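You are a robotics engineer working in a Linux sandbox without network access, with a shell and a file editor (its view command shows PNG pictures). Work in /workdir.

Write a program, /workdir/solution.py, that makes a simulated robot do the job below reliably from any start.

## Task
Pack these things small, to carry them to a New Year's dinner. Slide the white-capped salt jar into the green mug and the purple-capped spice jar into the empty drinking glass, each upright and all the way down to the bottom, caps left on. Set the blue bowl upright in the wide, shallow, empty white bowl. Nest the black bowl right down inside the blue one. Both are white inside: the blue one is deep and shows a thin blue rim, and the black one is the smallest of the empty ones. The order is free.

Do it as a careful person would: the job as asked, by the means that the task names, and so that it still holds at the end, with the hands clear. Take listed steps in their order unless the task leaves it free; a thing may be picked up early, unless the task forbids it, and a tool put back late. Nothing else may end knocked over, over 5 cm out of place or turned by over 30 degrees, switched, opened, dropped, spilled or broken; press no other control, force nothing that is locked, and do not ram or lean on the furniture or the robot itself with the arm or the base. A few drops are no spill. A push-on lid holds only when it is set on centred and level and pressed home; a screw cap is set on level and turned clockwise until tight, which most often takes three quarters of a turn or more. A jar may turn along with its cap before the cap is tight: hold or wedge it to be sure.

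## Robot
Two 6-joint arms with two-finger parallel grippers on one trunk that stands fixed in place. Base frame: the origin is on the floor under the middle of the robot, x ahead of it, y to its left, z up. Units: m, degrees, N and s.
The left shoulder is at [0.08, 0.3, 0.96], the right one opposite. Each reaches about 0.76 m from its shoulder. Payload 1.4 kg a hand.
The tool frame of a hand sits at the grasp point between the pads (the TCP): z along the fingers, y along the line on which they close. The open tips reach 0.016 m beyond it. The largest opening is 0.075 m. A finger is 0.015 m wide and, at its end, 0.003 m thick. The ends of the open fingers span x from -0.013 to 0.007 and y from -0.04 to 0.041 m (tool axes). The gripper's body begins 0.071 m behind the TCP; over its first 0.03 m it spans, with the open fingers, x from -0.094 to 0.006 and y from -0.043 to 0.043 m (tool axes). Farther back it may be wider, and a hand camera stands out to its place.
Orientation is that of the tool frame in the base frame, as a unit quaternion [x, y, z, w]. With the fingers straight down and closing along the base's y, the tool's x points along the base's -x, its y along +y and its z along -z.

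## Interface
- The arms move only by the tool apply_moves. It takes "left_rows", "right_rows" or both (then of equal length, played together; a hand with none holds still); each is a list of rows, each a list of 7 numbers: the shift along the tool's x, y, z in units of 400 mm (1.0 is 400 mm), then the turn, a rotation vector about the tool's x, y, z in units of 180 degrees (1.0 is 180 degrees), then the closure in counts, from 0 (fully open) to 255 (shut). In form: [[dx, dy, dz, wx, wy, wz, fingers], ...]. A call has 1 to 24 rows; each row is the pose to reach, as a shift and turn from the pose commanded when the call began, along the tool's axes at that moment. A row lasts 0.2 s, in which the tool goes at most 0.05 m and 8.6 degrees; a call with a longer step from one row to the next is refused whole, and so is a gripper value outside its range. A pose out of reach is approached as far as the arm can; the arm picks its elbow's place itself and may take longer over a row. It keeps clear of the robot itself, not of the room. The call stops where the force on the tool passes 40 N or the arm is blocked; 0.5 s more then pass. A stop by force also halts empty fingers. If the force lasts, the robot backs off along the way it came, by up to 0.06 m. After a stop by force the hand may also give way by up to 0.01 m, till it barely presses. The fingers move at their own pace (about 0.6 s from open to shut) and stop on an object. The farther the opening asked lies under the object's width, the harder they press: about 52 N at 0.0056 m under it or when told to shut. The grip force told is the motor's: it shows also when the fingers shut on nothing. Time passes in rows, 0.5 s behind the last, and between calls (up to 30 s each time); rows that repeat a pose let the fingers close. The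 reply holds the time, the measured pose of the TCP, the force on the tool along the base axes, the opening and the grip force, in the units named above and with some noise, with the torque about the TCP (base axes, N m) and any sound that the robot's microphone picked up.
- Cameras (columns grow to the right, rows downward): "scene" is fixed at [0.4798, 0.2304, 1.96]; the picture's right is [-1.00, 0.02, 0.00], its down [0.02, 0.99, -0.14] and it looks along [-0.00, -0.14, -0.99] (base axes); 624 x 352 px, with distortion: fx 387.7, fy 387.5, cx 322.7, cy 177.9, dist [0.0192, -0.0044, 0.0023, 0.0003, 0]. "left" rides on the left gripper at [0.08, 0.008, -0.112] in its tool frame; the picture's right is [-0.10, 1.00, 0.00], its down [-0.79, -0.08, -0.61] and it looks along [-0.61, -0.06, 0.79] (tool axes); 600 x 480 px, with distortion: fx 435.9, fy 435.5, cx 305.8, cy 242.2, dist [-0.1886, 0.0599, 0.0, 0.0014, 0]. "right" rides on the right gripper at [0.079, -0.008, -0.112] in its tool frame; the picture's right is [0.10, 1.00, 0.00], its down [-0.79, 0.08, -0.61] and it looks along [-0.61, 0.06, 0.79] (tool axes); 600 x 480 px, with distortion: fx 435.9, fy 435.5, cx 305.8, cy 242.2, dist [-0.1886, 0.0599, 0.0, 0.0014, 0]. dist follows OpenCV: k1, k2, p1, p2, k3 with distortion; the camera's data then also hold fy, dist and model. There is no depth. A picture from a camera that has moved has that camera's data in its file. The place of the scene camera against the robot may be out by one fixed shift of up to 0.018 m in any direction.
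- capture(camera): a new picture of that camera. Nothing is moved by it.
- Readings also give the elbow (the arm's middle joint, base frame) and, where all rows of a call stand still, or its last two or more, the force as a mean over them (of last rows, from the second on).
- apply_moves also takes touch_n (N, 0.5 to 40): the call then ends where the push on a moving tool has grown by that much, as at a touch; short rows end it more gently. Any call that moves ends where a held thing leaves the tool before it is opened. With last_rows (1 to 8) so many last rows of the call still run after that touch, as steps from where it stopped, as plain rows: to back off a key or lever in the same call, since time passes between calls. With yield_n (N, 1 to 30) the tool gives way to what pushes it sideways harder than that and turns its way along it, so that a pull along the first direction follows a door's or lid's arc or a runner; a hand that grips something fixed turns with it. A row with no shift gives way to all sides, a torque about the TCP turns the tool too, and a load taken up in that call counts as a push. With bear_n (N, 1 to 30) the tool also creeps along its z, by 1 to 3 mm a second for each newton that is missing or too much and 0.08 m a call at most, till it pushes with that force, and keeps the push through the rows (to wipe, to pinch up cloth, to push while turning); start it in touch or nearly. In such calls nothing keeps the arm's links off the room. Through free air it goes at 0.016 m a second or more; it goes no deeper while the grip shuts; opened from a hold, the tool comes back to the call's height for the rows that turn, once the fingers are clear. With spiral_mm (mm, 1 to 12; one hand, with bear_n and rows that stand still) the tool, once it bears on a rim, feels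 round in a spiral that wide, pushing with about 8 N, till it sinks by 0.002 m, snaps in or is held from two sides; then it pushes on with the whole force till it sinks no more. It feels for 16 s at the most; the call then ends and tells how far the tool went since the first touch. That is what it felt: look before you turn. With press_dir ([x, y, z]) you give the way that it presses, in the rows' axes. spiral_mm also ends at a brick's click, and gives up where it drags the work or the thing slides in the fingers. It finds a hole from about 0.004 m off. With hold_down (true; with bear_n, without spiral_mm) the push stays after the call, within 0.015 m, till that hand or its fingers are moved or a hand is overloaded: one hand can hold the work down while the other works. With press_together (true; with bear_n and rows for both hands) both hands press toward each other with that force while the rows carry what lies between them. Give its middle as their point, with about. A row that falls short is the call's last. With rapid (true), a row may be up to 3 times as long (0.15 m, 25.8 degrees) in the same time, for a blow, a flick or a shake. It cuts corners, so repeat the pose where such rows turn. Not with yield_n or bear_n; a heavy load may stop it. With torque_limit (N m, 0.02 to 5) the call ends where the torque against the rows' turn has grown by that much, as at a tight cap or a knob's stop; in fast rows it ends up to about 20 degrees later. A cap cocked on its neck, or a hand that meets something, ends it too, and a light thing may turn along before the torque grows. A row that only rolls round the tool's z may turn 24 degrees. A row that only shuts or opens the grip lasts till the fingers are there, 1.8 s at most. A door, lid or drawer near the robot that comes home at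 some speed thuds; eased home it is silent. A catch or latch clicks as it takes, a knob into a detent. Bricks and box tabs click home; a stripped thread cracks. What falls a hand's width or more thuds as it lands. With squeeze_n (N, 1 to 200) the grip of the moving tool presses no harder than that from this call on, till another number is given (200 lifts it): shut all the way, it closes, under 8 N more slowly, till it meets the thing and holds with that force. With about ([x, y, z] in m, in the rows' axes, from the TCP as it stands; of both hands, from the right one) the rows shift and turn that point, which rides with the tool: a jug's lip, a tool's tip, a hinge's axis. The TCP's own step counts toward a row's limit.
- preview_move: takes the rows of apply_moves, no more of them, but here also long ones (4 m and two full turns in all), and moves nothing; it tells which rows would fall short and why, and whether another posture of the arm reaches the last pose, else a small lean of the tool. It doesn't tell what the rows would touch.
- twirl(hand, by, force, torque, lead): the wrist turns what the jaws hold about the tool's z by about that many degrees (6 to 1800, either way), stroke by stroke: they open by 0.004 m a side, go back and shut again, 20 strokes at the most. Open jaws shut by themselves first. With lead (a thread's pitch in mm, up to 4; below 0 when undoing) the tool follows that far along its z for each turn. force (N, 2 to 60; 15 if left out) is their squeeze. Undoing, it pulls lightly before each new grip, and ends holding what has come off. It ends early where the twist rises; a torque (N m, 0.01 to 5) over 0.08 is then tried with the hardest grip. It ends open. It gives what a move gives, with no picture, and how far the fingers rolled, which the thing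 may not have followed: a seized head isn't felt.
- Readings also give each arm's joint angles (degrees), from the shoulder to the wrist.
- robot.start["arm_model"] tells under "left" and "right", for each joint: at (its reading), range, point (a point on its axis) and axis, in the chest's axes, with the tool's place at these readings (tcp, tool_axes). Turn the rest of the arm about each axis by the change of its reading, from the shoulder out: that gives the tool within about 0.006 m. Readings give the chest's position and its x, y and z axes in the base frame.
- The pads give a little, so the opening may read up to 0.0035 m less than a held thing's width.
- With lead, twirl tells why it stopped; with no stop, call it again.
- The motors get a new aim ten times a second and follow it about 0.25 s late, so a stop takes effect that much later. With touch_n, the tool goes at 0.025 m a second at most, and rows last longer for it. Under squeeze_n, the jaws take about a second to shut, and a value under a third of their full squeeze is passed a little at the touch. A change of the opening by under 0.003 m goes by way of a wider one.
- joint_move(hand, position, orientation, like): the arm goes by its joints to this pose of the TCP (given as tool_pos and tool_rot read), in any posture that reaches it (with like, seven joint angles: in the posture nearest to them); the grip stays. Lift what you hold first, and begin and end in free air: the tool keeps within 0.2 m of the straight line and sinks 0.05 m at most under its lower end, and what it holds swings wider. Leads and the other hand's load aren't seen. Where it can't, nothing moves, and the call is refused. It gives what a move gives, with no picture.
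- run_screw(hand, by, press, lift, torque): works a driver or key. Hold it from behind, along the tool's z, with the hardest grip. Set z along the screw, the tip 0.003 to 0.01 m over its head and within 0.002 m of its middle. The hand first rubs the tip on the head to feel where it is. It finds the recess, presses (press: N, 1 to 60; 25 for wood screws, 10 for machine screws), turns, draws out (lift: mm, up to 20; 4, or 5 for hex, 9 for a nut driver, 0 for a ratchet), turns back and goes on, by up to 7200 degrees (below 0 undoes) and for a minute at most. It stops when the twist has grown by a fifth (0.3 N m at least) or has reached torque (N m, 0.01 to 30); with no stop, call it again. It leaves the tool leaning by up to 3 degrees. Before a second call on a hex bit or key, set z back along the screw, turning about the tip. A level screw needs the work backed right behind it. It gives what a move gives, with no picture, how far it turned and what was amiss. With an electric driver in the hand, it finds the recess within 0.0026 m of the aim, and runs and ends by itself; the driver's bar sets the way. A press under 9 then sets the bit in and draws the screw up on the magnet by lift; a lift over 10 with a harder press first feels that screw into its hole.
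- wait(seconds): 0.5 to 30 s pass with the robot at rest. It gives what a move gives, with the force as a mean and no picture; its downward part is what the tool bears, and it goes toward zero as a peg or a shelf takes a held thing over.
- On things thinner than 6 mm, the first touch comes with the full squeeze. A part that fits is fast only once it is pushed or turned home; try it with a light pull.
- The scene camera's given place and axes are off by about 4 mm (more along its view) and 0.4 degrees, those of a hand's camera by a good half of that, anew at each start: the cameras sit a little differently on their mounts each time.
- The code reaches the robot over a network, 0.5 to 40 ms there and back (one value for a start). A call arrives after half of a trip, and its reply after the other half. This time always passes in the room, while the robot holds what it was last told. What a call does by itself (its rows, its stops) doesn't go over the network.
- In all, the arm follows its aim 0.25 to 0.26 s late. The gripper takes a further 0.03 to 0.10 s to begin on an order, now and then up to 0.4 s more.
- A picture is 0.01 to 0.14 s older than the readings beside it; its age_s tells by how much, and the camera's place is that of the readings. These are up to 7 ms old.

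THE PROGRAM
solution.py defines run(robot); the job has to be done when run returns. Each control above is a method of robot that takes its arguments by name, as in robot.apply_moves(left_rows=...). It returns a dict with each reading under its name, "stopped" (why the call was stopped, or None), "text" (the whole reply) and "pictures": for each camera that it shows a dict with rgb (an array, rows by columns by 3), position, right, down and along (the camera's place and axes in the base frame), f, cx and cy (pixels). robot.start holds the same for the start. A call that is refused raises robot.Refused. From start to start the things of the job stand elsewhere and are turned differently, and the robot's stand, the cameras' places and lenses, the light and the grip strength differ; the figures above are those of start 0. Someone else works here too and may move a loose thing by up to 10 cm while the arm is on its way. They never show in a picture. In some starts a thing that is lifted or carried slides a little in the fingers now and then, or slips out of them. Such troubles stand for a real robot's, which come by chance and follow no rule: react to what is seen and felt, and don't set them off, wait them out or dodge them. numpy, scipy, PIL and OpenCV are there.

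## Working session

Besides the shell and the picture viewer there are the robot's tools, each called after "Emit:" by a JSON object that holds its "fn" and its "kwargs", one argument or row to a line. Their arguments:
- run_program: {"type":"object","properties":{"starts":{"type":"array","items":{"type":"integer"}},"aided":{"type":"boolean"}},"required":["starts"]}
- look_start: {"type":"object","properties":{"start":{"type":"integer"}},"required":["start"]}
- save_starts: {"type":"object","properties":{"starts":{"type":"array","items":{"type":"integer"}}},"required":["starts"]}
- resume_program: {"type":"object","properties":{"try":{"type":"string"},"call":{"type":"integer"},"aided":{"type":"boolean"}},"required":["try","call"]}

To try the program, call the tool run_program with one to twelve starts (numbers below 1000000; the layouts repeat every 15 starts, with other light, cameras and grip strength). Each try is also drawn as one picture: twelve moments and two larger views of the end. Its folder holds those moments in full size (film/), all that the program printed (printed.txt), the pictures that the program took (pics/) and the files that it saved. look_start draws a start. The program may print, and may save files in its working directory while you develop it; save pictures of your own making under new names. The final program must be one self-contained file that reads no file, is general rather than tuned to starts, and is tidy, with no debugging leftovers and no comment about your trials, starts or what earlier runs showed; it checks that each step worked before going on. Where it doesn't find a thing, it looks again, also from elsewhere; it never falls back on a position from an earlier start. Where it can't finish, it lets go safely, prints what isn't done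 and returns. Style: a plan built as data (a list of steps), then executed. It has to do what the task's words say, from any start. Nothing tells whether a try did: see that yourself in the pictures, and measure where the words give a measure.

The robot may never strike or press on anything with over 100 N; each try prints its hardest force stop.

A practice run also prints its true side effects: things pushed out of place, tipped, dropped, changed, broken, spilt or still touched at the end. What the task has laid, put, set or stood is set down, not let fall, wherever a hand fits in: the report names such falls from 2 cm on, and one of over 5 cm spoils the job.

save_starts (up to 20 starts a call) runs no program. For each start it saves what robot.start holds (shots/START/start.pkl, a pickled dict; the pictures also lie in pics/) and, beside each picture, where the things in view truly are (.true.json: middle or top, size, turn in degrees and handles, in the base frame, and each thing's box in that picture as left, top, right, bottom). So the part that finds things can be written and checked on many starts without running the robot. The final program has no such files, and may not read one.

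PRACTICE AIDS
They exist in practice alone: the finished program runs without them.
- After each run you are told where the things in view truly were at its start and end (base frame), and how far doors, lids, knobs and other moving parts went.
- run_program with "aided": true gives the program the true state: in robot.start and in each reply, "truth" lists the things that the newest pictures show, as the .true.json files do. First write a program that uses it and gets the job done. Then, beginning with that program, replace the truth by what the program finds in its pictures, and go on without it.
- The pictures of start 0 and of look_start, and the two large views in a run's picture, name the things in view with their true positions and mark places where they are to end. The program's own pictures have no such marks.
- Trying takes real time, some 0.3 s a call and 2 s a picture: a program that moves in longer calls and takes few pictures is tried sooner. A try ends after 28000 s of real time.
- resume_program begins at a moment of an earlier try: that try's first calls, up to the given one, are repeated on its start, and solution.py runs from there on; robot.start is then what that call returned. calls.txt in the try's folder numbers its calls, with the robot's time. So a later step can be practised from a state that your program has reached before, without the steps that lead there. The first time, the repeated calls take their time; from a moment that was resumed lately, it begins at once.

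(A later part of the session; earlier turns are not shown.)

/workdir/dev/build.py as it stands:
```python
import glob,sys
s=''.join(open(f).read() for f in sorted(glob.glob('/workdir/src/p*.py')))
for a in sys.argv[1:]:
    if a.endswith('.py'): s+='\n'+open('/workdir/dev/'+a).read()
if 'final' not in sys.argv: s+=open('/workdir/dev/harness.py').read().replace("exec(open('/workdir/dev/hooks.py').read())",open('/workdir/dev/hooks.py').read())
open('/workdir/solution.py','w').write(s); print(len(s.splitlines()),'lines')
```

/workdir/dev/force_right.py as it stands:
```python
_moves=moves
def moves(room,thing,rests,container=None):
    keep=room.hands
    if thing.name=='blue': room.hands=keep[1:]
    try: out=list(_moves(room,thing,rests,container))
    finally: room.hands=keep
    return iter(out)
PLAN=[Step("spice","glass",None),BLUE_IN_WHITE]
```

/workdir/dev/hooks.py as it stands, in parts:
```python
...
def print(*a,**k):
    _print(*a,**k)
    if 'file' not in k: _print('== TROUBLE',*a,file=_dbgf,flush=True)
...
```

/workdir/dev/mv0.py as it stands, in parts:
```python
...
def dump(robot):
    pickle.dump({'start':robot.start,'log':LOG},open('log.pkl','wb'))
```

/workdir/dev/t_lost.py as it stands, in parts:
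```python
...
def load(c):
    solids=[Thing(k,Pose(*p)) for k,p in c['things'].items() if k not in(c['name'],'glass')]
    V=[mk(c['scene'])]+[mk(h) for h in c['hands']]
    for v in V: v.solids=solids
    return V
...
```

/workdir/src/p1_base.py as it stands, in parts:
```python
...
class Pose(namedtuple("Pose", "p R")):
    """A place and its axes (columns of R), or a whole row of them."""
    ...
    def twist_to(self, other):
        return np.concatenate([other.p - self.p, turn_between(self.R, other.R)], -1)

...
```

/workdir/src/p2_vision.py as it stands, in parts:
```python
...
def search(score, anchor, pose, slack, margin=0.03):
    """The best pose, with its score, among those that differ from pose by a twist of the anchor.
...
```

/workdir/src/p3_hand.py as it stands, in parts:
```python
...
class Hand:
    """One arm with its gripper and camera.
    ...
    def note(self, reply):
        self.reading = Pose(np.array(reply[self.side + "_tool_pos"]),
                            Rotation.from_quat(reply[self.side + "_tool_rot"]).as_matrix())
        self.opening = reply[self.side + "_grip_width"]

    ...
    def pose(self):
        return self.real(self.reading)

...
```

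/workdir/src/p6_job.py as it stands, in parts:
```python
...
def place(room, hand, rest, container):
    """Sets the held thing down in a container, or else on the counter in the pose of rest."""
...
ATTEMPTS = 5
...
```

Emit:
{"fn": "run_program", "kwargs": {
  "starts": [155],
  "aided": true
}}

```text
start 155: the program ran to its end; ended at 224 s after 158 calls; force stops 0; side effects: none; picture: runs/031_start155/film.png
truly, at the start (base frame, m): coarse salt jar middle [0.665, -0.09, 0.954], turned -90.0 degrees; mug middle [0.745, 0.132, 0.961], turned 98.0 degrees; garlic powder jar middle [0.706, 0.238, 0.957], turned -74.0 degrees; tumbler middle [0.643, 0.428, 0.96], turned 0.0 degrees; noodle bowl middle [0.496, -0.132, 0.956], turned 122.0 degrees; pasta bowl middle [0.53, 0.16, 0.936], turned -90.0 degrees; cereal bowl middle [0.493, 0.378, 0.948], turned -6.0 degrees; oven mode dial middle [0.367, -0.53, 0.812], turned to 0.0 degrees (shut 0.0, open 270.0); teaspoon middle [0.545, -0.541, 0.921], turned -90.0 degrees; top drawer middle [0.628, -0.149, 0.784], slid to 0.0 (shut 0.0, open 0.475); pan cupboard door middle [0.429, 0.341, 0.513], turned to 0.0 degrees (shut 0.0, open 108.0); garlic powder cap middle [0.706, 0.238, 0.995], turned -74.0 degrees; rear left burner knob middle [0.719, -0.393, 0.925], turned to 0.0 degrees (shut 0.0, open 150.0); rice glass middle [0.54, -0.65, 0.96], turned -90.0 degrees; coarse salt cap middle [0.665, -0.09, 0.989], turned -90.0 degrees; second drawer middle [0.628, -0.149, 0.639], slid to 0.0 (shut 0.0, open 0.475)
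truly, at the end (base frame, m): coarse salt jar middle [0.665, -0.09, 0.954], turned -90.0 degrees; mug middle [0.745, 0.132, 0.961], turned 98.0 degrees; garlic powder jar middle [0.643, 0.434, 0.969], turned -56.0 degrees; tumbler middle [0.643, 0.428, 0.96], turned 0.0 degrees; noodle bowl middle [0.533, 0.164, 0.963], turned 137.0 degrees; pasta bowl middle [0.53, 0.16, 0.936], turned -90.0 degrees; cereal bowl middle [0.493, 0.378, 0.948], turned -6.0 degrees; oven mode dial middle [0.367, -0.53, 0.812], turned to 0.0 degrees (shut 0.0, open 270.0); teaspoon middle [0.545, -0.541, 0.921], turned -90.0 degrees; rice glass middle [0.54, -0.65, 0.96], turned -90.0 degrees; garlic powder cap middle [0.643, 0.434, 1.007], turned -56.0 degrees
truly, parts that move: oven mode dial turns from 0 (shut) to 270 (open) degrees: 0 at the start, 0 to 0 on the way, 0 at the end; top drawer slides from 0 (shut) to 475 (open) mm: 0 at the start, 0 to 0 on the way, 0 at the end; pan cupboard door turns from 0 (shut) to 108 (open) degrees: 0 at the start, 0 to 0 on the way, 0 at the end; rear left burner knob turns from 0 (shut) to 150 (open) degrees: 0 at the start, 0 to 0 on the way, 0 at the end; second drawer slides from 0 (shut) to 475 (open) mm: 0 at the start, 0 to 0 on the way, 0 at the end; pepper mill crank turns from 0 (shut) to 360 (open) degrees: 0 at the start, 0 to 0 on the way, 0 at the end; kitchen scale tare button slides from 0 (shut) to 2 (open) mm: -0 at the start, -0 to -0 on the way, -0 at the end; front left burner knob turns from 0 (shut) to 150 (open) degrees: 0 at the start, 0 to 0 on the way, 0 at the end
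right arm: stopped in row 3 (right hand): the arm was blocked; the commanded pose is now the measured one
```

```bash
cd /workdir && sed -n '/== place/,$p' runs/031_start155/debug.txt | sed -n '/MOVE blue/,$p' | grep -v "^       whi" | cut -c1-190 | sed -n '/== place/,/== let_go/p' | head -60
python3 - <<'E'
# in how many logged runs did the blue bowl's top-of-way error after the travel exceed some tolerance?
import re,glob,numpy as np
E=[]
for f in sorted(glob.glob('/workdir/runs/0[123][0-9]_*/debug.txt')):
    t=open(f).read()
    for m in re.finditer(r'MOVE blue.*?== place(.*?)(== |\Z)',t,re.S):
        L=m.group(1).splitlines()
        for i,l in enumerate(L):
            if l.strip().startswith('miss'):
                d=re.search(r' d\[(.*?)\]',L[i-1])
                if d: E.append(np.linalg.norm(np.array(d.group(1).split(),float)))
                break
print(np.sort(E).round())
E
```

```text
== place 
    route foot z [41. 43. 45. 47. 71. 71. 71. 71.] tilt [4. 3. 1. 0. 0. 0. 0. 0.]
  #127 r n12 t177 d[ 52.8  166.23 106.84] p[ 540.7  -26.4 1071.5] F[-1.5, -1.4, -5.5] w12.2 g50.6   
LOOK   hand [ 0.4 -1.5 -2.8] grip [0. 0. 0.] [-0.  0. -0.] score 0.42 white[-9.5 -5.7  0.1] blue[-8.6 -5.7  6.5]tilt0.5/3
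    route foot z [69. 69. 69. 69. 69. 69. 69. 69. 69.] tilt [1. 0. 0. 0. 0. 0. 0. 0. 0.]
  #130 r n7 t180 d[55.6  82.64 43.67] p[ 529.7   81.6 1073.8] F[-13.2, -9.3, -13.1] w12.2 g51.2   
  #131 r n3 t181 d[-7.54  2.13 -2.25] p[ 522.9   67.  1038.9] F[0.6, 1.1, -3.3] w12.2 g51.2  stopped in row 3 (right hand): the arm was blocked; the commanded pose is now the measured one 
== TROUBLE right arm: stopped in row 3 (right hand): the arm was blocked; the commanded pose is now the measured one
  #132 r n7 t183 d[-16.79  16.82 -38.08] p[ 514.4   58.8 1055.1] F[-7.4, -5.0, -10.7] w12.2 g51.0   
       miss [-3.3 -1.  18.3] [ 0.8 -1.3  0.2] sag [ 0.4 -3.2 -2.9 -4.2  1.7  2.4]
  #133 r n4 t184 d[ -4.95  12.25 -15.15] p[ 509.4   57.8 1075.7] F[1.7, 1.6, -6.4] w12.2 g50.6   
       miss [ 1.2 -0.3 -2.1] [ 0.1 -0.3 -0. ] sag [ 0.4 -3.5 -2.3 -4.7  1.7  2.3]
    settled [ 1.2 -0.3 -2.1] [ 0.1 -0.3 -0. ] sag [ 0.4 -3.5 -2.3 -4.7  1.7  2.3]
== place 
    route foot z [65. 66. 69. 72. 74. 74. 74. 74. 74. 74. 74.] tilt [9. 7. 4. 1. 0. 0. 0. 0. 0. 0. 0.]
    route foot z [65. 66. 69. 72. 74. 74. 74. 74. 74. 74. 74.] tilt [9. 7. 4. 1. 0. 0. 0. 0. 0. 0. 0.]
  #134 r n5 t186 d[-8.03 13.46 27.82] p[ 529.8   75.8 1087.3] F[-6.8, -6.1, -9.0] w12.2 g51.0   
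  #135 r n3 t187 d[ 4.92 -2.34  9.6 ] p[ 533.    80.8 1075.3] F[4.8, 2.5, -1.7] w12.2 g51.8   
       miss [ 0.4 -0.5  1.8] [ 0.2 -0.5  0. ] sag [ 0.5 -1.9 -3.  -5.4  1.7  2.9]
    settled [ 0.4 -0.5  1.8] [ 0.2 -0.5  0. ] sag [ 0.5 -1.9 -3.  -5.4  1.7  2.9]
LOOK   hand [ 0.  -0.7 -2.6] grip [-0.   1.4 -0.8] [-0.7 -0.8 -0.2] score 0.51 white[-10.3  -5.    0.2] blue[-10.5  -4.8   7.2]tilt0.3/3
  #138 r n4 t189 d[  3.09 -10.75   6.56] p[ 536.6   81.1 1057.5] F[9.0, 6.9, -0.2] w12.2 g51.2   
       miss [-1.7  0.6 -0.1] [ 0.1 -0.1  0.4] sag [ 0.5 -2.3 -2.3 -5.9  1.9  2.9]
  #139 r n5 t191 d[ 15.53 -12.72   9.51] p[ 536.    83.6 1026.3] F[6.4, 4.9, -2.6] w12.2 g51.1   
       miss [-0.5 -1.3  9.3] [ 0.6 -0.9  0. ] sag [ 0.5 -3.5 -1.8 -6.3  2.   2.8]
  #140 r n3 t192 d[-2.82 -2.98 -1.71] p[ 535.6   81.8 1023.9] F[7.5, 6.4, -3.1] w12.2 g50.7   
       miss [-0.1  0.4  2.1] [ 0.1 -0.3  0.1] sag [ 0.5 -3.7 -1.7 -6.5  2.   2.8]
  #141 r n21 t196 d[ 49.84 -74.41  22.23] p[ 537.1   83.7 1014.7] F[-1.0, -0.4, 1.7] w12.0 g51.1   
       miss [-1.8 -1.7 -5.3] [-1.1  1.1 -0.5] sag [ 0.4 -0.2  0.5  0.6 -0.4  0.1]
  #142 r n3 t198 d[-2.59  3.15  0.43] p[ 537.4   85.  1014.3] F[-0.6, -0.2, 0.5] w12.0 g51.1   
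       miss [-0.4 -1.3  0.5] [-0.2  0.3 -0.1] sag [ 0.4 -0.2  0.2  0.4 -0.3  0.1]
    SET DOWN [-2.2 -3.   0.2] [-1.3  1.4 -0.6] sag [ 0.4 -0.2  0.2  0.4 -0.3  0.1] foot [522.8 159.5 924.2] tilt 1.9 true (array([0.53, 0.17, 0.96]), 1)
== let_go 
[ 2.  4.  5.  5.  6.  6.  6.  6.  6.  6.  6.  7.  7.  7.  7.  7.  8.  8.
  9.  9. 10. 10. 10. 11. 11. 11. 12. 12. 12. 12. 13. 13. 13. 13. 13. 13.
 14. 14. 15. 15. 16. 16. 16. 16. 16. 16. 16. 18. 18. 19. 20. 23. 25.]
```

```bash
cd /workdir && cat >> dev/force_right.py <<'E'
PASSES=1; ATTEMPTS=2
E
sed -i 's/^PLAN=\[Step("spice","glass",None),BLUE_IN_WHITE\]/PLAN=[BLUE_IN_WHITE]/' dev/force_right.py; python3 dev/build.py force_right.py
```

```text
2127 lines
```

Emit:
{"fn": "run_program", "kwargs": {
  "starts": [155,156,46,16],
  "aided": true
}}

```text
start 155: the program ran to its end; ended at 346 s after 235 calls; force stops 0; side effects: serving bowl tipped; picture: runs/032_start155/film.png
truly, at the start (base frame, m): coarse salt jar middle [0.665, -0.09, 0.954], turned -90.0 degrees; mug middle [0.745, 0.132, 0.961], turned 98.0 degrees; garlic powder jar middle [0.706, 0.238, 0.957], turned -74.0 degrees; tumbler middle [0.643, 0.428, 0.96], turned 0.0 degrees; noodle bowl middle [0.496, -0.132, 0.956], turned 122.0 degrees; pasta bowl middle [0.53, 0.16, 0.936], turned -90.0 degrees; cereal bowl middle [0.493, 0.378, 0.948], turned -6.0 degrees; oven mode dial middle [0.367, -0.53, 0.812], turned to 0.0 degrees (shut 0.0, open 270.0); teaspoon middle [0.545, -0.541, 0.921], turned -90.0 degrees; top drawer middle [0.628, -0.149, 0.784], slid to 0.0 (shut 0.0, open 0.475); pan cupboard door middle [0.429, 0.341, 0.513], turned to 0.0 degrees (shut 0.0, open 108.0); garlic powder cap middle [0.706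, 0.238, 0.995], turned -74.0 degrees; rear left burner knob middle [0.719, -0.393, 0.925], turned to 0.0 degrees (shut 0.0, open 150.0); rice glass middle [0.54, -0.65, 0.96], turned -90.0 degrees; coarse salt cap middle [0.665, -0.09, 0.989], turned -90.0 degrees; second drawer middle [0.628, -0.149, 0.639], slid to 0.0 (shut 0.0, open 0.475)
truly, at the end (base frame, m): coarse salt jar middle [0.665, -0.09, 0.954], turned -90.0 degrees; mug middle [0.745, 0.132, 0.961], turned 98.0 degrees; garlic powder jar middle [0.706, 0.238, 0.957], turned -74.0 degrees; tumbler middle [0.643, 0.428, 0.96], turned 0.0 degrees; noodle bowl middle [0.47, -0.193, 0.968], turned 126.0 degrees; pasta bowl middle [0.522, 0.188, 0.936], turned -86.0 degrees; cereal bowl middle [0.493, 0.378, 0.948], turned -6.0 degrees; teaspoon middle [0.545, -0.541, 0.921], turned -90.0 degrees; oven mode dial middle [0.367, -0.53, 0.812], turned to 0.0 degrees (shut 0.0, open 270.0); rice glass middle [0.54, -0.65, 0.96], turned -90.0 degrees
truly, parts that move: oven mode dial turns from 0 (shut) to 270 (open) degrees: 0 at the start, 0 to 0 on the way, 0 at the end; top drawer slides from 0 (shut) to 475 (open) mm: 0 at the start, 0 to 0 on the way, 0 at the end; pan cupboard door turns from 0 (shut) to 108 (open) degrees: 0 at the start, 0 to 0 on the way, 0 at the end; rear left burner knob turns from 0 (shut) to 150 (open) degrees: 0 at the start, 0 to 0 on the way, 0 at the end; second drawer slides from 0 (shut) to 475 (open) mm: 0 at the start, 0 to 0 on the way, 0 at the end; pepper mill crank turns from 0 (shut) to 360 (open) degrees: 0 at the start, 0 to 0 on the way, 0 at the end; front left burner knob turns from 0 (shut) to 150 (open) degrees: 0 at the start, 0 to 0 on the way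, 0 at the end
right arm: stopped in row 5 (right hand): the arm was blocked; the commanded pose is now the measured one
right arm: stopped in row 3 (right hand): the arm was blocked; the commanded pose is now the measured one
right arm: stopped in row 4 (right hand): the arm was blocked; the commanded pose is now the measured one
the white bowl has moved
right arm: stopped in row 4 (right hand): the arm was blocked; the commanded pose is now the measured one
right arm: stopped in row 4 (right hand): the arm was blocked; the commanded pose is now the measured one
Not done: the blue bowl isn't seen in the white bowl.

start 156: the program ran to its end; ended at 149 s after 99 calls; force stops 0; side effects: none; picture: runs/032_start156/film.png
truly, at the start (base frame, m): coarse salt jar middle [0.665, -0.09, 0.954], turned -90.0 degrees; mug middle [0.724, 0.025, 0.961], turned 7.0 degrees; garlic powder jar middle [0.708, 0.246, 0.957], turned -89.0 degrees; tumbler middle [0.635, 0.395, 0.96], turned -104.0 degrees; noodle bowl middle [0.505, -0.159, 0.956], turned 80.0 degrees; pasta bowl middle [0.491, 0.187, 0.936], turned 92.0 degrees; cereal bowl middle [0.469, 0.425, 0.948], turned 70.0 degrees; oven mode dial middle [0.367, -0.53, 0.812], turned to 0.0 degrees (shut 0.0, open 270.0); teaspoon middle [0.545, -0.541, 0.921], turned -90.0 degrees; top drawer middle [0.628, -0.149, 0.784], slid to 0.0 (shut 0.0, open 0.475); pan cupboard door middle [0.429, 0.341, 0.513], turned to 0.0 degrees (shut 0.0, open 108.0); garlic powder cap middle [0.708, 0.246, 0.995], turned -89.0 degrees; rice glass middle [0.54, -0.65, 0.96], turned -90.0 degrees; rear left burner knob middle [0.719, -0.393, 0.925], turned to 0.0 degrees (shut 0.0, open 150.0); coarse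 salt cap middle [0.665, -0.09, 0.989], turned -90.0 degrees; second drawer middle [0.628, -0.149, 0.639], slid to 0.0 (shut 0.0, open 0.475)
truly, at the end (base frame, m): coarse salt jar middle [0.665, -0.09, 0.954], turned -90.0 degrees; mug middle [0.724, 0.025, 0.961], turned 7.0 degrees; garlic powder jar middle [0.708, 0.246, 0.957], turned -89.0 degrees; tumbler middle [0.635, 0.395, 0.96], turned -104.0 degrees; noodle bowl middle [0.488, 0.188, 0.963], turned 119.0 degrees; pasta bowl middle [0.491, 0.187, 0.936], turned 92.0 degrees; cereal bowl middle [0.469, 0.425, 0.948], turned 70.0 degrees; oven mode dial middle [0.367, -0.53, 0.812], turned to 0.0 degrees (shut 0.0, open 270.0); teaspoon middle [0.545, -0.541, 0.921], turned -90.0 degrees; rice glass middle [0.54, -0.65, 0.96], turned -90.0 degrees
truly, parts that move: oven mode dial turns from 0 (shut) to 270 (open) degrees: 0 at the start, 0 to 0 on the way, 0 at the end; top drawer slides from 0 (shut) to 475 (open) mm: 0 at the start, 0 to 0 on the way, 0 at the end; pan cupboard door turns from 0 (shut) to 108 (open) degrees: 0 at the start, 0 to 0 on the way, 0 at the end; rear left burner knob turns from 0 (shut) to 150 (open) degrees: 0 at the start, 0 to 0 on the way, 0 at the end; second drawer slides from 0 (shut) to 475 (open) mm: 0 at the start, 0 to 0 on the way, 0 at the end; pepper mill crank turns from 0 (shut) to 360 (open) degrees: 0 at the start, 0 to 0 on the way, 0 at the end; front left burner knob turns from 0 (shut) to 150 (open) degrees: 0 at the start, 0 to 0 on the way, 0 at the end

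start 46: the program ran to its end; ended at 150 s after 100 calls; force stops 0; side effects: none; picture: runs/032_start46/film.png
truly, at the start (base frame, m): coarse salt jar middle [0.665, -0.09, 0.954], turned -90.0 degrees; mug middle [0.733, 0.039, 0.961], turned 47.0 degrees; garlic powder jar middle [0.703, 0.242, 0.957], turned 118.0 degrees; tumbler middle [0.659, 0.507, 0.96], turned -89.0 degrees; noodle bowl middle [0.495, -0.076, 0.956], turned -84.0 degrees; pasta bowl middle [0.507, 0.168, 0.936], turned 85.0 degrees; cereal bowl middle [0.5, 0.472, 0.948], turned -140.0 degrees; top drawer middle [0.628, -0.149, 0.784], slid to 0.0 (shut 0.0, open 0.475); pan cupboard door middle [0.429, 0.341, 0.513], turned to 0.0 degrees (shut 0.0, open 108.0); garlic powder cap middle [0.703, 0.242, 0.995], turned 118.0 degrees; coarse salt cap middle [0.665, -0.09, 0.989], turned -90.0 degrees; second drawer middle [0.628, -0.149, 0.639], slid to 0.0 (shut 0.0, open 0.475); black pepper jar middle [0.725, -0.165, 0.957], turned -70.0 degrees
truly, at the end (base frame, m): coarse salt jar middle [0.665, -0.09, 0.954], turned -90.0 degrees; mug middle [0.733, 0.039, 0.961], turned 47.0 degrees; garlic powder jar middle [0.703, 0.242, 0.957], turned 118.0 degrees; tumbler middle [0.659, 0.507, 0.96], turned -89.0 degrees; noodle bowl middle [0.503, 0.166, 0.963], turned -66.0 degrees; pasta bowl middle [0.507, 0.168, 0.936], turned 85.0 degrees; cereal bowl middle [0.5, 0.472, 0.948], turned -140.0 degrees; teaspoon middle [0.545, -0.541, 0.921], turned -90.0 degrees; rice glass middle [0.54, -0.65, 0.96], turned -90.0 degrees
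truly, parts that move: top drawer slides from 0 (shut) to 475 (open) mm: 0 at the start, 0 to 0 on the way, 0 at the end; pan cupboard door turns from 0 (shut) to 108 (open) degrees: 0 at the start, 0 to 0 on the way, 0 at the end; second drawer slides from 0 (shut) to 475 (open) mm: 0 at the start, 0 to 0 on the way, 0 at the end; oven mode dial turns from 0 (shut) to 270 (open) degrees: 0 at the start, 0 to 0 on the way, 0 at the end; pepper mill crank turns from 0 (shut) to 360 (open) degrees: 0 at the start, 0 to 0 on the way, 0 at the end; rear left burner knob turns from 0 (shut) to 150 (open) degrees: 0 at the start, 0 to 0 on the way, 0 at the end; front left burner knob turns from 0 (shut) to 150 (open) degrees: 0 at the start, 0 to 0 on the way, 0 at the end

start 16: the program ran to its end; ended at 150 s after 99 calls; force stops 0; side effects: none; picture: runs/032_start16/film.png
truly, at the start (base frame, m): coarse salt jar middle [0.665, -0.09, 0.954], turned -90.0 degrees; mug middle [0.733, 0.039, 0.961], turned 47.0 degrees; garlic powder jar middle [0.703, 0.242, 0.957], turned 118.0 degrees; tumbler middle [0.659, 0.507, 0.96], turned -89.0 degrees; noodle bowl middle [0.495, -0.076, 0.956], turned -84.0 degrees; pasta bowl middle [0.507, 0.168, 0.936], turned 85.0 degrees; cereal bowl middle [0.5, 0.472, 0.948], turned -140.0 degrees; top drawer middle [0.628, -0.149, 0.784], slid to 0.0 (shut 0.0, open 0.475); pan cupboard door middle [0.429, 0.341, 0.513], turned to 0.0 degrees (shut 0.0, open 108.0); garlic powder cap middle [0.703, 0.242, 0.995], turned 118.0 degrees; coarse salt cap middle [0.665, -0.09, 0.989], turned -90.0 degrees; second drawer middle [0.628, -0.149, 0.639], slid to 0.0 (shut 0.0, open 0.475); black pepper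 jar middle [0.725, -0.165, 0.957], turned -70.0 degrees
truly, at the end (base frame, m): coarse salt jar middle [0.665, -0.09, 0.954], turned -90.0 degrees; mug middle [0.733, 0.039, 0.961], turned 47.0 degrees; garlic powder jar middle [0.703, 0.242, 0.957], turned 118.0 degrees; tumbler middle [0.659, 0.507, 0.96], turned -89.0 degrees; noodle bowl middle [0.505, 0.169, 0.963], turned -73.0 degrees; pasta bowl middle [0.507, 0.168, 0.936], turned 85.0 degrees; cereal bowl middle [0.5, 0.472, 0.948], turned -140.0 degrees; teaspoon middle [0.545, -0.541, 0.921], turned -90.0 degrees; rice glass middle [0.54, -0.65, 0.96], turned -90.0 degrees
truly, parts that move: top drawer slides from 0 (shut) to 475 (open) mm: 0 at the start, 0 to 0 on the way, 0 at the end; pan cupboard door turns from 0 (shut) to 108 (open) degrees: 0 at the start, 0 to 0 on the way, 0 at the end; second drawer slides from 0 (shut) to 475 (open) mm: 0 at the start, 0 to 0 on the way, 0 at the end; oven mode dial turns from 0 (shut) to 270 (open) degrees: 0 at the start, 0 to 0 on the way, 0 at the end; pepper mill crank turns from 0 (shut) to 360 (open) degrees: 0 at the start, 0 to 0 on the way, 0 at the end; rear left burner knob turns from 0 (shut) to 150 (open) degrees: 0 at the start, 0 to 0 on the way, 0 at the end; front left burner knob turns from 0 (shut) to 150 (open) degrees: 0 at the start, 0 to 0 on the way, 0 at the end
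```

```bash
cd /workdir && cp dev/final_v1.py solution.py; sed -n '/== place/,$p' runs/032_start155/debug.txt | grep -v "^       whi" | sed 's/stopped in row \([0-9]*\).*/BLOCKED row \1/' | cut -c1-175 | head -120
```

```text
== place 
    route foot z [41. 43. 45. 48. 48. 72. 72. 72. 72.] tilt [5. 3. 2. 0. 0. 0. 0. 0. 0.]
  #73 r n12 t112 d[ 57.01 168.99 105.83] p[ 537.  -22. 1073.] F[0.4, -1.2, -4.6] w12.0 g51.1   
LOOK   hand [ 0.4 -0.5 -1.8] grip [ 0.  0. -0.] [ 0. -0. -0.] score 0.45 white[-9.9 -5.7  0.3] blue[-10.7  -6.4   1.9]tilt0.8/1
    route foot z [68. 69. 69. 69. 69. 69. 69. 69. 74.] tilt [1. 1. 0. 0. 0. 0. 0. 0. 0.]
  #76 r n7 t115 d[54.51 78.89 45.71] p[ 527.2   83.5 1073. ] F[-9.7, -6.7, -9.4] w12.0 g51.0   
    settled [ 5.3 -1.2  5.8] [ 0.5 -0.9 -0.4] sag [ 0.2 -1.  -3.7 -4.6  2.2  2.7]
LOOK   hand [-0.2  0.3 -1.6] grip [ 5.  -5.8 -0.9] [ 3.1  1.6 -1.5] score 0.60 white[-10.7  -5.    0.4] blue[-13.5  -7.7  -3.7]tilt4.9/2
  #79 r n5 t117 d[-1.77 -5.66  2.  ] p[ 526.8   72.  1019.1] F[0.2, 1.0, -1.4] w12.0 g51.4  BLOCKED row 5
== TROUBLE right arm: BLOCKED row 5
  #80 r n8 t119 d[-21.41  43.42 -19.85] p[ 525.6   81.4 1052.3] F[6.8, 4.8, -0.3] w12.0 g50.8   
       miss [ 2.4  2.7 20. ] [ 2.3 -1.8  0. ] sag [ 0.2 -1.  -4.7 -4.7  2.2  3.2]
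  #81 r n4 t121 d[-14.07  14.35  -9.57] p[ 528.5   82.  1058.2] F[8.2, 5.8, -1.7] w12.0 g50.3   
       miss [-0.7  1.9 14.4] [ 1.4 -1.4  0.5] sag [ 0.2 -2.1 -4.9 -5.4  2.7  3.2]
  #82 r n4 t123 d[-4.7  13.15 -7.94] p[ 520.3   71.8 1032.1] F[0.6, 0.7, -1.4] w12.0 g50.5  BLOCKED row 4
  #83 r n7 t124 d[-16.97  18.9  -37.53] p[ 511.1   63.9 1048.1] F[0.7, 1.4, -7.8] w12.0 g51.1   
       miss [-2.6 -1.4 18.4] [ 0.9 -1.4  0. ] sag [ 0.2 -3.8 -5.6 -4.7  2.7  3.2]
  #84 r n4 t126 d[ -6.79  12.04 -14.56] p[ 505.5   62.  1065.7] F[3.0, 3.3, -5.4] w12.0 g51.5   
       miss [2.6 0.3 0.9] [ 0.5 -0.7 -0.2] sag [ 0.2 -4.1 -5.4 -5.5  2.7  3.2]
    settled [2.6 0.3 0.9] [ 0.5 -0.7 -0.2] sag [ 0.2 -4.1 -5.4 -5.5  2.7  3.2]
== place 
  #85 r n6 t128 d[-14.48  15.96 -35.47] p[ 493.    50.7 1111.7] F[2.8, 2.3, -4.4] w12.0 g50.8   
       miss [ -0.1   1.4 -11.1] [-0.4  0.7  0.2] sag [ 0.2 -4.3 -3.6 -6.3  2.7  3.2]
    route foot z [94. 87. 80. 73. 74. 74. 74. 74. 74. 74.] tilt [13. 10.  5.  1.  0.  0.  0.  0.  0.  0.]
    route foot z [94. 87. 80. 73. 74. 74. 74. 74. 74. 74.] tilt [13. 10.  5.  1.  0.  0.  0.  0.  0.  0.]
  #86 r n7 t130 d[-5.52 -5.2  63.49] p[ 536.1   78.5 1076.3] F[-12.8, -6.7, -9.9] w12.0 g50.4   
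    settled [6.5 3.8 5.3] [ 1.4 -0.3 -0.4] sag [-0.  -2.9 -6.  -6.3  3.   3.7]
LOOK   hand [-1.3  1.5 -0.1] grip [ 2.2  0.3 -0.2] [ 0.4  0.3 -0.1] score 0.58 white[-10.7  -5.1   0.3] blue[-14.3  -7.2  -5. ]tilt2.0/2
  #89 r n5 t132 d[  3.37 -16.37  13.52] p[ 546.8   77.5 1063. ] F[-2.0, -0.6, -3.1] w12.0 g51.0   
       miss [-0.2  1.8 -2.5] [ 0.7  0.1 -0.3] sag [-0.  -2.9 -4.7 -7.8  3.   4.5]
  #90 r n5 t133 d[12.27 -8.39  5.41] p[ 547.3   80.5 1034.1] F[9.1, 5.4, -1.8] w12.0 g50.6   
       miss [-0.2 -0.9  4.8] [ 0.2 -0.2 -0.4] sag [-0.  -3.4 -4.7 -7.8  3.   4.8]
  #91 r n3 t135 d[ 1.26 -3.89  1.01] p[ 543.9   74.4 1010.4] F[-2.1, -2.2, -1.3] w12.0 g51.3  BLOCKED row 3
== TROUBLE right arm: BLOCKED row 3
  #92 r n10 t137 d[-31.38  59.58 -32.08] p[ 532.8   77.9 1048.2] F[-7.9, -5.2, -7.7] w12.0 g51.2   
       miss [ 4.6  1.7 27. ] [ 4.1 -3.2  0.1] sag [ -0.2  -5.9  -4.  -11.2   3.9   5.3]
  #93 r n5 t139 d[-17.68  21.48 -12.63] p[ 532.    69.8 1026.9] F[0.9, 1.0, -2.3] w12.0 g51.3  BLOCKED row 5
  #94 r n7 t141 d[-18.14  24.51 -33.73] p[ 522.5   62.6 1049.6] F[-4.9, -2.6, -8.0] w12.0 g50.9   
       miss [-2.5 -2.  11.6] [ 1.2 -1.5 -0.1] sag [ -0.2  -8.6  -1.8 -12.7   4.    5.3]
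  #95 r n4 t143 d[ -5.46   8.33 -10.52] p[ 521.3   61.5 1054. ] F[4.1, 2.4, -4.9] w12.0 g50.7   
       miss [-1.5 -1.   7.4] [ 0.9 -0.7  0. ] sag [ -0.3  -9.9  -0.6 -13.6   4.4   5.4]
  #96 r n3 t144 d[-3.43  5.28 -6.22] p[ 518.8   60.8 1063. ] F[8.3, 5.5, -1.4] w12.0 g50.8   
       miss [ 0.7 -0.4 -1.4] [ 0.4 -0.  -0. ] sag [ -0.5 -10.2   0.3 -14.5   4.7   5.6]
    settled [ 0.7 -0.4 -1.4] [ 0.4 -0.  -0. ] sag [ -0.5 -10.2   0.3 -14.5   4.7   5.6]
== place 
  #97 r n6 t146 d[-15.51  23.29 -29.87] p[ 507.4   54.2 1119.2] F[-2.8, -3.4, -7.9] w12.0 g50.7   
       miss [ -1.8  -3.4 -21. ] [-1.3  1.8 -0.1] sag [ -0.7 -11.    4.7 -15.8   4.7   5.5]
    route foot z [102.  97.  92.  86.  78.  74.  74.  74.  74.] tilt [9. 7. 3. 0. 0. 0. 0. 0. 0.]
    route foot z [102.  97.  92.  86.  78.  74.  74.  74.  74.] tilt [9. 7. 3. 0. 0. 0. 0. 0. 0.]
  #98 r n6 t147 d[ 11.77 -23.    48.48] p[ 530.4   69.4 1066.3] F[-11.1, -6.2, -10.3] w12.0 g51.1   
  #99 r n4 t149 d[-14.44  13.68   9.26] p[ 544.5   80.5 1079.1] F[-7.0, -4.4, -8.5] w12.0 g50.9   
       miss [ 0.6 -1.6  3.1] [ 0.3 -0.5 -0.5] sag [ -0.7  -7.4  -2.9 -13.9   4.    6.9]
    settled [ 0.6 -1.6  3.1] [ 0.3 -0.5 -0.5] sag [ -0.7  -7.4  -2.9 -13.9   4.    6.9]
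LOOK   hand [ 1.2 -1.1 -0.4] grip [-2.6 -0.4 -1.3] [-0.9 -0.4  0.6] score 0.52 white[-10.7  -5.2   0.2] blue[-13.6  -8.5  -3.8]tilt0.8/3
  #102 r n4 t151 d[10.64 -9.64  4.91] p[ 536.6   69.8 1019.3] F[1.3, 0.5, -1.5] w12.0 g50.7  BLOCKED row 4
== TROUBLE right arm: BLOCKED row 4
  #103 r n10 t154 d[-38.52  58.12 -24.11] p[ 546.3   84.1 1075.2] F[9.1, 5.2, 0.6] w12.0 g51.1   
       miss [-1.6 -3.4  3.7] [ 0.8 -0.4 -0.5] sag [ -0.9  -9.2  -0.8 -15.8   4.    7.5]
    settled [-1.6 -3.4  3.7] [ 0.8 -0.4 -0.5] sag [ -0.9  -9.2  -0.8 -15.8   4.    7.5]
== put_aside 
== place 
    route foot z [67. 73. 73. 73. 65. 65. 65. 65.] tilt [1. 0. 0. 0. 0. 0. 0. 0.]
  #104 r n11 t156 d[ -78.99 -102.07 -155.54] p[ 528.6 -110.8 1098.7] F[6.0, 1.1, -2.1] w12.0 g50.8   
LOOK   hand [-0.6  0.8  1. ] grip [-4.  10.3  1.7] [-3.8 -2.7  0.9] score 0.53 white[-10.1  -5.5   0.1] blue[-11.9  -4.9   3.8]tilt6.2/6
    route foot z [94. 75. 65. 65. 65. 65. 65. 65. 65.] tilt [6. 4. 2. 0. 0. 0. 0. 0. 0.]
  #107 r n8 t159 d[-13.3  -84.58 -85.23] p[ 476.8 -218.7 1091.2] F[5.9, 0.3, -1.8] w12.0 g50.9   
  #108 r n5 t161 d[ 14.06 -20.04   6.14] p[ 472.3 -226.6 1072.6] F[0.0, 0.3, -2.9] w12.0 g51.3   
       miss [ 6.3  8.8 -6. ] [1.1 0.5 0.5] sag [ -3.8  -7.5  10.  -25.8   9.8  15.1]
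    settled [ 6.3  8.8 -6. ] [1.1 0.5 0.5] sag [ -3.8  -7.5  10.  -25.8   9.8  15.1]
LOOK   hand [0. 0. 0.] grip [-2.  -1.8 -0. ] [ 0.1 -0.2 -0.3] score 0.66 white[-10.1  -5.6  -0. ] blue[-11.2  -6.5   2.5]tilt1.6/2
  #111 r n4 t163 d[ 10.63 -10.13   6.19] p[ 470.1 -225.9 1054.2] F[2.9, -0.5, -2.8] w12.0 g51.5   
       miss [5.1 4.8 4.2] [ 0.  -0.7  0.5] sag [ -3.1  -6.7   9.4 -26.    9.7  15.2]
  #112 r n5 t164 d[13.07 -5.74 10.14] p[ 470.6 -221.6 1041.3] F[-0.2, 0.5, -2.2] w12.0 g50.6   
       miss [7.1 6.1 3.1] [-0.7 -0.3  0.3] sag [ -1.8  -5.2   8.  -26.    8.5  15.2]
  #113 r n5 t166 d[ 13.51 -14.35  11.17] p[ 470.5 -218.2 1018.8] F[0.8, -0.7, -1.1] w12.0 g51.5   
       miss [7.7 2.8 3.9] [-0.8 -0.5  0.1] sag [ -1.1  -3.9   6.6 -26.    7.5  15.2]
  #114 r n4 t167 d[ 0.67 -1.42  8.79] p[ 476.5 -215.9 1013.7] F[-0.1, -1.3, -2.3] w12.0 g51.0   
       miss [ 1.7  0.5 -0.5] [-0.5  0.2 -0.1] sag [ -0.7  -3.4   6.  -26.    6.9  15.1]
  #115 r n23 t172 d[ 47.35 -91.37  -7.37] p[ 476.2 -225.5 1001.1] F[-1.6, 2.3, 2.1] w12.4 g50.9   
       miss [ 3.4 10.4 -6.1] [ 7.1 -2.3 -3. ] sag [ 0.2  0.1  5.8 -9.5  1.8  7.1]
  #116 r n6 t174 d[ -9.19  -1.61 -10.45] p[ 477.3 -230.2 1010. ] F[-3.1, 2.0, -0.1] w12.4 g51.5   
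       miss [-0.6  5.  -9.8] [ 5.5 -2.1 -2.3] sag [-0.4 -1.2  6.5 -8.4  2.6  5.1]
    SET DOWN [  2.8  15.4 -10.9] [12.5 -4.4 -5.3] sag [-0.4 -1.2  6.5 -8.4  2.6  5.1] foot [ 469.5 -169.   907.7] tilt 13.3 true (array([ 0.49, -0.15,  0.96]), 8)
== let_go 
  #117 r n2 t175 d[0. 0. 0.] p[ 463.5 -246.4  990.8] F[-0.1, 1.1, 2.3] w39.6 g0.8   
  #118 r n7 t177 d[-32.21  -1.75 -33.14] p[ 454.6 -265.7 1015.1] F[-3.5, 0.9, -2.6] w39.6 g0.1   
       miss [ 4.  -1.9 13.1] [ 2.1 -3.  -0.3] sag [-1.7 -2.8  6.5 -9.2  4.9  5.1]
  #119 r n4 t178 d[-8.21  2.72 -7.94] p[ 456.7 -269.9 1021.6] F[2.9, 0.4, 0.3] w39.6 g0.1   
       miss [1.6 2.1 6.9] [ 1.4 -2.  -0.3] sag [ -2.   -4.2   7.4 -10.9   6.1   6. ]
  #120 r n3 t179 d[-4.25  5.39 -4.95] p[ 459.5 -268.  1034.1] F[4.1, 0.0, 2.2] w39.6 g0.0   
       miss [-1.9  0.1 -4.8] [ 0.3  0.8 -0.4] sag [ -2.1  -4.2   8.  -10.9   6.1   6.5]
    settled [-1.9  0.1 -4.8] [ 0.3  0.8 -0.4] sag [ -2.1  -4.2   8.  -10.9   6.1   6.5]
  #121 r n2 t180 d[0. 0. 0.] p[ 459.3 -267.7 1034.1] F[2.1, 0.7, 0.4] w74.4 g0.0   
  #122 r n2 t181 d[0. 0. 0.] p[ 459.3 -267.7 1034.1] F[1.4, 0.7, 1.8] w74.4 g0.0   
  #123 r n11 t184 d[ -39.57 -139.08 -290.97] p[ 268.9 -450.8 1221.5] F[0.6, -0.7, -1.7] w74.4 g0.0   
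  #124 r n2 t185 d[0. 0. 0.] p[ 268.8 -450.9 1221.6] F[-0.2, 0.2, -1.3] w74.4 g0.1   
LOOK  UNSEEN {'blue'} white[-10.2  -5.5  -0.1] blue[-17.5 -10.    0.9]
== seek blue
  #127 r n11 t188 d[188.26 193.28 -11.75] p[ 329.  -239.  1073.7] F[-1.7, -1.2, 0.6] w74.4 g0.0   
  #128 r n2 t189 d[0. 0. 0.] p[ 329.1 -238.6 1073.2] F[-0.6, -0.6, 0.3] w74.4 g0.0   
LOOK  UNSEEN {'blue'} hand [ 1.9 -1.7  1.9] white[-10.3  -5.3   0.3] blue[-17.5 -10.    0.9]
EXAMINED blue[-17.5 -10.    0.9]
   foot blue UNSEEN (array([ 469.5, -169. ,  914.4]), 'tilt', 0.0, 'in', None, ['34/143', '34/186'])
  #131 r n2 t196 d[0. 0. 0.] p[ 328.9 -238.6 1073. ] F[0.1, -1.2, 0.6] w74.4 g0.0   
  #132 r n11 t199 d[  -8.35 -165.46 -205.67] p[ 256.1 -444.5 1213.6] F[0.2, -0.2, -2.2] w74.4 g0.1   
  #133 r n2 t200 d[0. 0. 0.] p[ 256.1 -444.5 1213.6] F[0.0, -1.3, -3.0] w74.4 g0.1   
  #134 l n19 t204 d[ 216.71 -481.4  -144.08] p[ 376.   -61.4 1108.3] F[-1.6, 3.2, -0.8] w75.0 g0.0   
  #135 l n2 t205 d[0. 0. 0.] p[ 375.9  -61.4 1108.3] F[-1.5, 1.6, -1.3] w75.0 g0.1   
LOOK  UNSEEN {'blue'} hand [ 0.3  1.  -0.2] white[-10.3  -5.6   0.2] blue[-17.5 -10.    0.9]
EXAMINED blue[-10.9  -8.3   1.4]
   foot blue  (array([ 476.1, -167.4,  914.9]), 'tilt', 0.1, 'in', None, ['131/143', '150/203'])
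  #138 l n2 t212 d[0. 0. 0.] p[ 375.8  -61.7 1108.1] F[-0.4, 1.5, -1.1] w75.0 g0.2   
  #139 l n19 t216 d[ 328.4   227.29 -384.12] p[ 228.5  466.3 1168. ] F[-0.3, 3.2, 5.3] w75.0 g0.1   
  #140 l n2 t217 d[0. 0. 0.] p[ 228.1  466.4 1167.8] F[0.7, 0.6, 3.0] w75.0 g0.0   
MOVE blue ('right', 'merit', 25, 'pitch', 31, 'white', array([0.52, 0.15, 0.92]), array([0., 0., 1.]))
== pick 
  #141 r n8 t220 d[ 65.5  150.94 105.24] p[ 396.  -376.8 1105.9] F[-1.5, -0.1, 0.1] w74.4 g0.1   
LOOK   hand [0.3 0.  2. ] white[-10.2  -5.6   0.1] blue[-10.5  -7.1   1.2]
  #144 r n6 t222 d[85.52 92.79 72.27] p[ 444.7 -254.6 1045. ] F[0.5, 0.2, 4.1] w74.4 g0.0   
  #145 r n5 t223 d[-15.7   27.92   8.17] p[ 461.6 -236.5 1056.5] F[-3.0, -0.1, -3.2] w74.4 g0.0   
```

```bash
cd /workdir && cat > dev/t_block3.py <<'E'
import pickle,glob,sys,numpy as np
sys.path.insert(0,'dev'); import final_v1 as S
from scipy.spatial.transform import Rotation as Ro
np.set_printoptions(linewidth=220,suppress=True,precision=1)
out=[]
for f in sorted(glob.glob('runs/0[12][0-9]_*/log.pkl')+glob.glob('runs/0[3-9][0-9]_*/log.pkl')):
    try: L=pickle.load(open(f,'rb')); C=pickle.load(open(f.replace('log.pkl','cases.pkl'),'rb'))
    except Exception as e: continue
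    s=L['start']
    if s.get('clock',0)>1 or not C or 'hands' not in C[0]: continue
    class R_: start=s
    H={a:S.Hand(R_,a) for a in('left','right')}
    cmd={a:[np.array(s[a+'_tool_pos']),Ro.from_quat(s[a+'_tool_rot'])] for a in H}
    last={a:s for a in cmd}; ok={a:True for a in cmd}
    for i,(n,kw,d) in enumerate(L['log']):
        if n=='capture': continue
        if n!='apply_moves': ok={a:False for a in cmd}; continue
        a='left' if 'left_rows' in kw else 'right'; r=np.array(kw[a+'_rows'][-1]); p,R=cmd[a]
        p=p+R.apply(r[:3]*.4); R=R*Ro.from_rotvec(r[3:6]*np.pi); cmd[a]=[p,R]
        st=[c for c in C if c['call']<=i] or C[:1]
        if len(st[-1]['hands'][a]['errors'])!=15: break
        H[a].errors=st[-1]['hands'][a]['errors']
        H[a].note(last[a]); r0=H[a].reading; H[a].note(last[a] if d['stopped'] else d); r1=H[a].reading
        tw=H[a].pose.twist_to(S.Pose(p,R.as_matrix())); tr=r1.twist_to(S.Pose(p,R.as_matrix()))
        if ok[a]: out.append(dict(run=f.split('/')[1],i=i+1,a=a[0],n=len(kw[a+'_rows']),pos=np.linalg.norm(tw[:3])*1e3,ang=np.degrees(np.linalg.norm(tw[3:])),rp=np.linalg.norm(tr[:3])*1e3,ra=np.degrees(np.linalg.norm(tr[3:])),moved=np.linalg.norm(r1.p-r0.p)*1e3,cmd=np.linalg.norm(r[:3])*400,stop=str(d['stopped'] or ''),w=d[a+'_grip_width']*1e3))
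        if d['stopped'] or any(k in kw for k in('touch_n','bear_n','yield_n')): ok[a]=False
        last[a]=d
pickle.dump(out,open('/tmp/blk3.pkl','wb'))
fmt=lambda o:print('{run} #{i} {a} n{n} real {pos:.1f} mm {ang:.1f} deg | read {rp:.1f} mm {ra:.1f} deg | cmd {cmd:.1f} moved {moved:.1f} w{w:.0f}'.format(**o),o['stop'][:30])
for k,o in enumerate(out):
    if 'block' in o['stop']:
        for q in out[k-2:k+1]: fmt(q)
good=[o for o in out if not o['stop']]
for key in('pos','ang'):
    print(key)
    for o in sorted(good,key=lambda o:-o[key])[:14]: fmt(o)
E
python3 dev/t_block3.py; grep -E "^(left|right) joints" runs/032_start155/debug.txt | cut -c1-200
```

```text
030_start155 #119 r n12 real 71.9 mm 13.4 deg | read 49.5 mm 8.9 deg | cmd 208.1 moved 207.9 w12 
030_start155 #122 r n7 real 77.5 mm 14.5 deg | read 52.9 mm 9.5 deg | cmd 104.0 moved 104.0 w12 
030_start155 #123 r n3 real 84.6 mm 15.7 deg | read 60.5 mm 10.8 deg | cmd 9.3 moved 0.0 w12 stopped in row 3 (right hand):
031_start155 #127 r n12 real 69.2 mm 12.9 deg | read 49.6 mm 8.6 deg | cmd 204.5 moved 203.0 w12 
031_start155 #130 r n7 real 77.8 mm 14.5 deg | read 54.2 mm 9.6 deg | cmd 108.8 moved 108.6 w12 
031_start155 #131 r n3 real 83.7 mm 15.5 deg | read 60.4 mm 10.6 deg | cmd 8.1 moved 0.0 w12 stopped in row 3 (right hand):
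032_start155 #73 r n12 real 72.5 mm 13.2 deg | read 50.0 mm 8.8 deg | cmd 207.4 moved 205.3 w12 
032_start155 #76 r n7 real 79.9 mm 14.5 deg | read 54.8 mm 9.5 deg | cmd 106.2 moved 106.0 w12 
032_start155 #79 r n5 real 77.4 mm 20.2 deg | read 51.0 mm 15.0 deg | cmd 6.3 moved 0.0 w12 stopped in row 5 (right hand):
pos
019_start36 #122 l n4 real 85.0 mm 15.9 deg | read 71.3 mm 11.2 deg | cmd 18.4 moved 9.8 w11 
021_start111 #127 l n4 real 84.1 mm 15.5 deg | read 71.2 mm 11.0 deg | cmd 13.4 moved 3.4 w11 
032_start155 #76 r n7 real 79.9 mm 14.5 deg | read 54.8 mm 9.5 deg | cmd 106.2 moved 106.0 w12 
031_start155 #130 r n7 real 77.8 mm 14.5 deg | read 54.2 mm 9.6 deg | cmd 108.8 moved 108.6 w12 
030_start155 #122 r n7 real 77.5 mm 14.5 deg | read 52.9 mm 9.5 deg | cmd 104.0 moved 104.0 w12 
019_start35 #118 l n4 real 77.0 mm 14.5 deg | read 64.1 mm 11.5 deg | cmd 12.5 moved 5.0 w11 
011_start21 #109 l n3 real 76.9 mm 15.3 deg | read 64.1 mm 10.6 deg | cmd 8.6 moved 0.9 w11 
019_start36 #121 l n4 real 76.3 mm 14.8 deg | read 63.0 mm 10.2 deg | cmd 18.2 moved 8.7 w11 
022_start116 #117 l n4 real 76.0 mm 16.6 deg | read 60.0 mm 11.3 deg | cmd 20.1 moved 14.0 w12 
019_start41 #125 l n3 real 75.7 mm 16.9 deg | read 60.5 mm 11.4 deg | cmd 10.5 moved 9.5 w12 
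019_start41 #124 l n4 real 75.1 mm 16.6 deg | read 60.0 mm 11.2 deg | cmd 17.3 moved 10.0 w12 
021_start111 #126 l n4 real 74.1 mm 14.5 deg | read 61.1 mm 10.0 deg | cmd 19.4 moved 12.0 w11 
018_start17 #190 l n4 real 73.6 mm 11.1 deg | read 63.5 mm 9.8 deg | cmd 22.2 moved 4.9 w12 
012_start21 #177 l n4 real 73.6 mm 14.6 deg | read 61.7 mm 9.7 deg | cmd 38.9 moved 32.1 w12 
ang
019_start41 #125 l n3 real 75.7 mm 16.9 deg | read 60.5 mm 11.4 deg | cmd 10.5 moved 9.5 w12 
019_start41 #124 l n4 real 75.1 mm 16.6 deg | read 60.0 mm 11.2 deg | cmd 17.3 moved 10.0 w12 
022_start116 #117 l n4 real 76.0 mm 16.6 deg | read 60.0 mm 11.3 deg | cmd 20.1 moved 14.0 w12 
019_start41 #136 l n5 real 61.3 mm 16.4 deg | read 46.2 mm 10.5 deg | cmd 18.6 moved 20.6 w12 
019_start41 #137 l n5 real 62.6 mm 16.3 deg | read 47.5 mm 10.4 deg | cmd 21.2 moved 22.0 w12 
022_start116 #132 l n5 real 61.7 mm 16.1 deg | read 45.4 mm 10.4 deg | cmd 15.8 moved 22.1 w12 
022_start116 #118 l n3 real 72.6 mm 16.0 deg | read 56.1 mm 10.7 deg | cmd 9.3 moved 12.8 w12 
022_start116 #133 l n5 real 63.1 mm 15.9 deg | read 46.8 mm 10.2 deg | cmd 21.2 moved 21.5 w12 
019_start36 #122 l n4 real 85.0 mm 15.9 deg | read 71.3 mm 11.2 deg | cmd 18.4 moved 9.8 w11 
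019_start41 #128 l n10 real 62.3 mm 15.7 deg | read 47.8 mm 10.2 deg | cmd 167.8 moved 165.0 w12 
022_start116 #116 l n5 real 68.0 mm 15.6 deg | read 53.1 mm 10.3 deg | cmd 32.8 moved 11.4 w12 
019_start41 #133 l n3 real 59.4 mm 15.6 deg | read 45.6 mm 9.7 deg | cmd 5.8 moved 6.2 w12 
019_start41 #123 l n5 real 66.6 mm 15.6 deg | read 52.4 mm 10.1 deg | cmd 33.6 moved 14.9 w12 
021_start111 #127 l n4 real 84.1 mm 15.5 deg | read 71.2 mm 11.0 deg | cmd 13.4 moved 3.4 w11 
left joints [-0.46  0.12  0.19  2.13  0.59 -0.87] base [-2.81 -2.2  -0.53] tip [-0.52 -0.28  0.34] [ 0.1  -0.05 -0.01] mount [  78.      7.77 -110.19]
right joints [ 0.24  0.53  0.38  3.58 -0.66 -2.81] base [ 2.   -4.18  0.16] tip [-0.38  0.52 -0.43] [-0.21 -0.22 -0.04] mount [  84.03   -7.41 -116.36]
```

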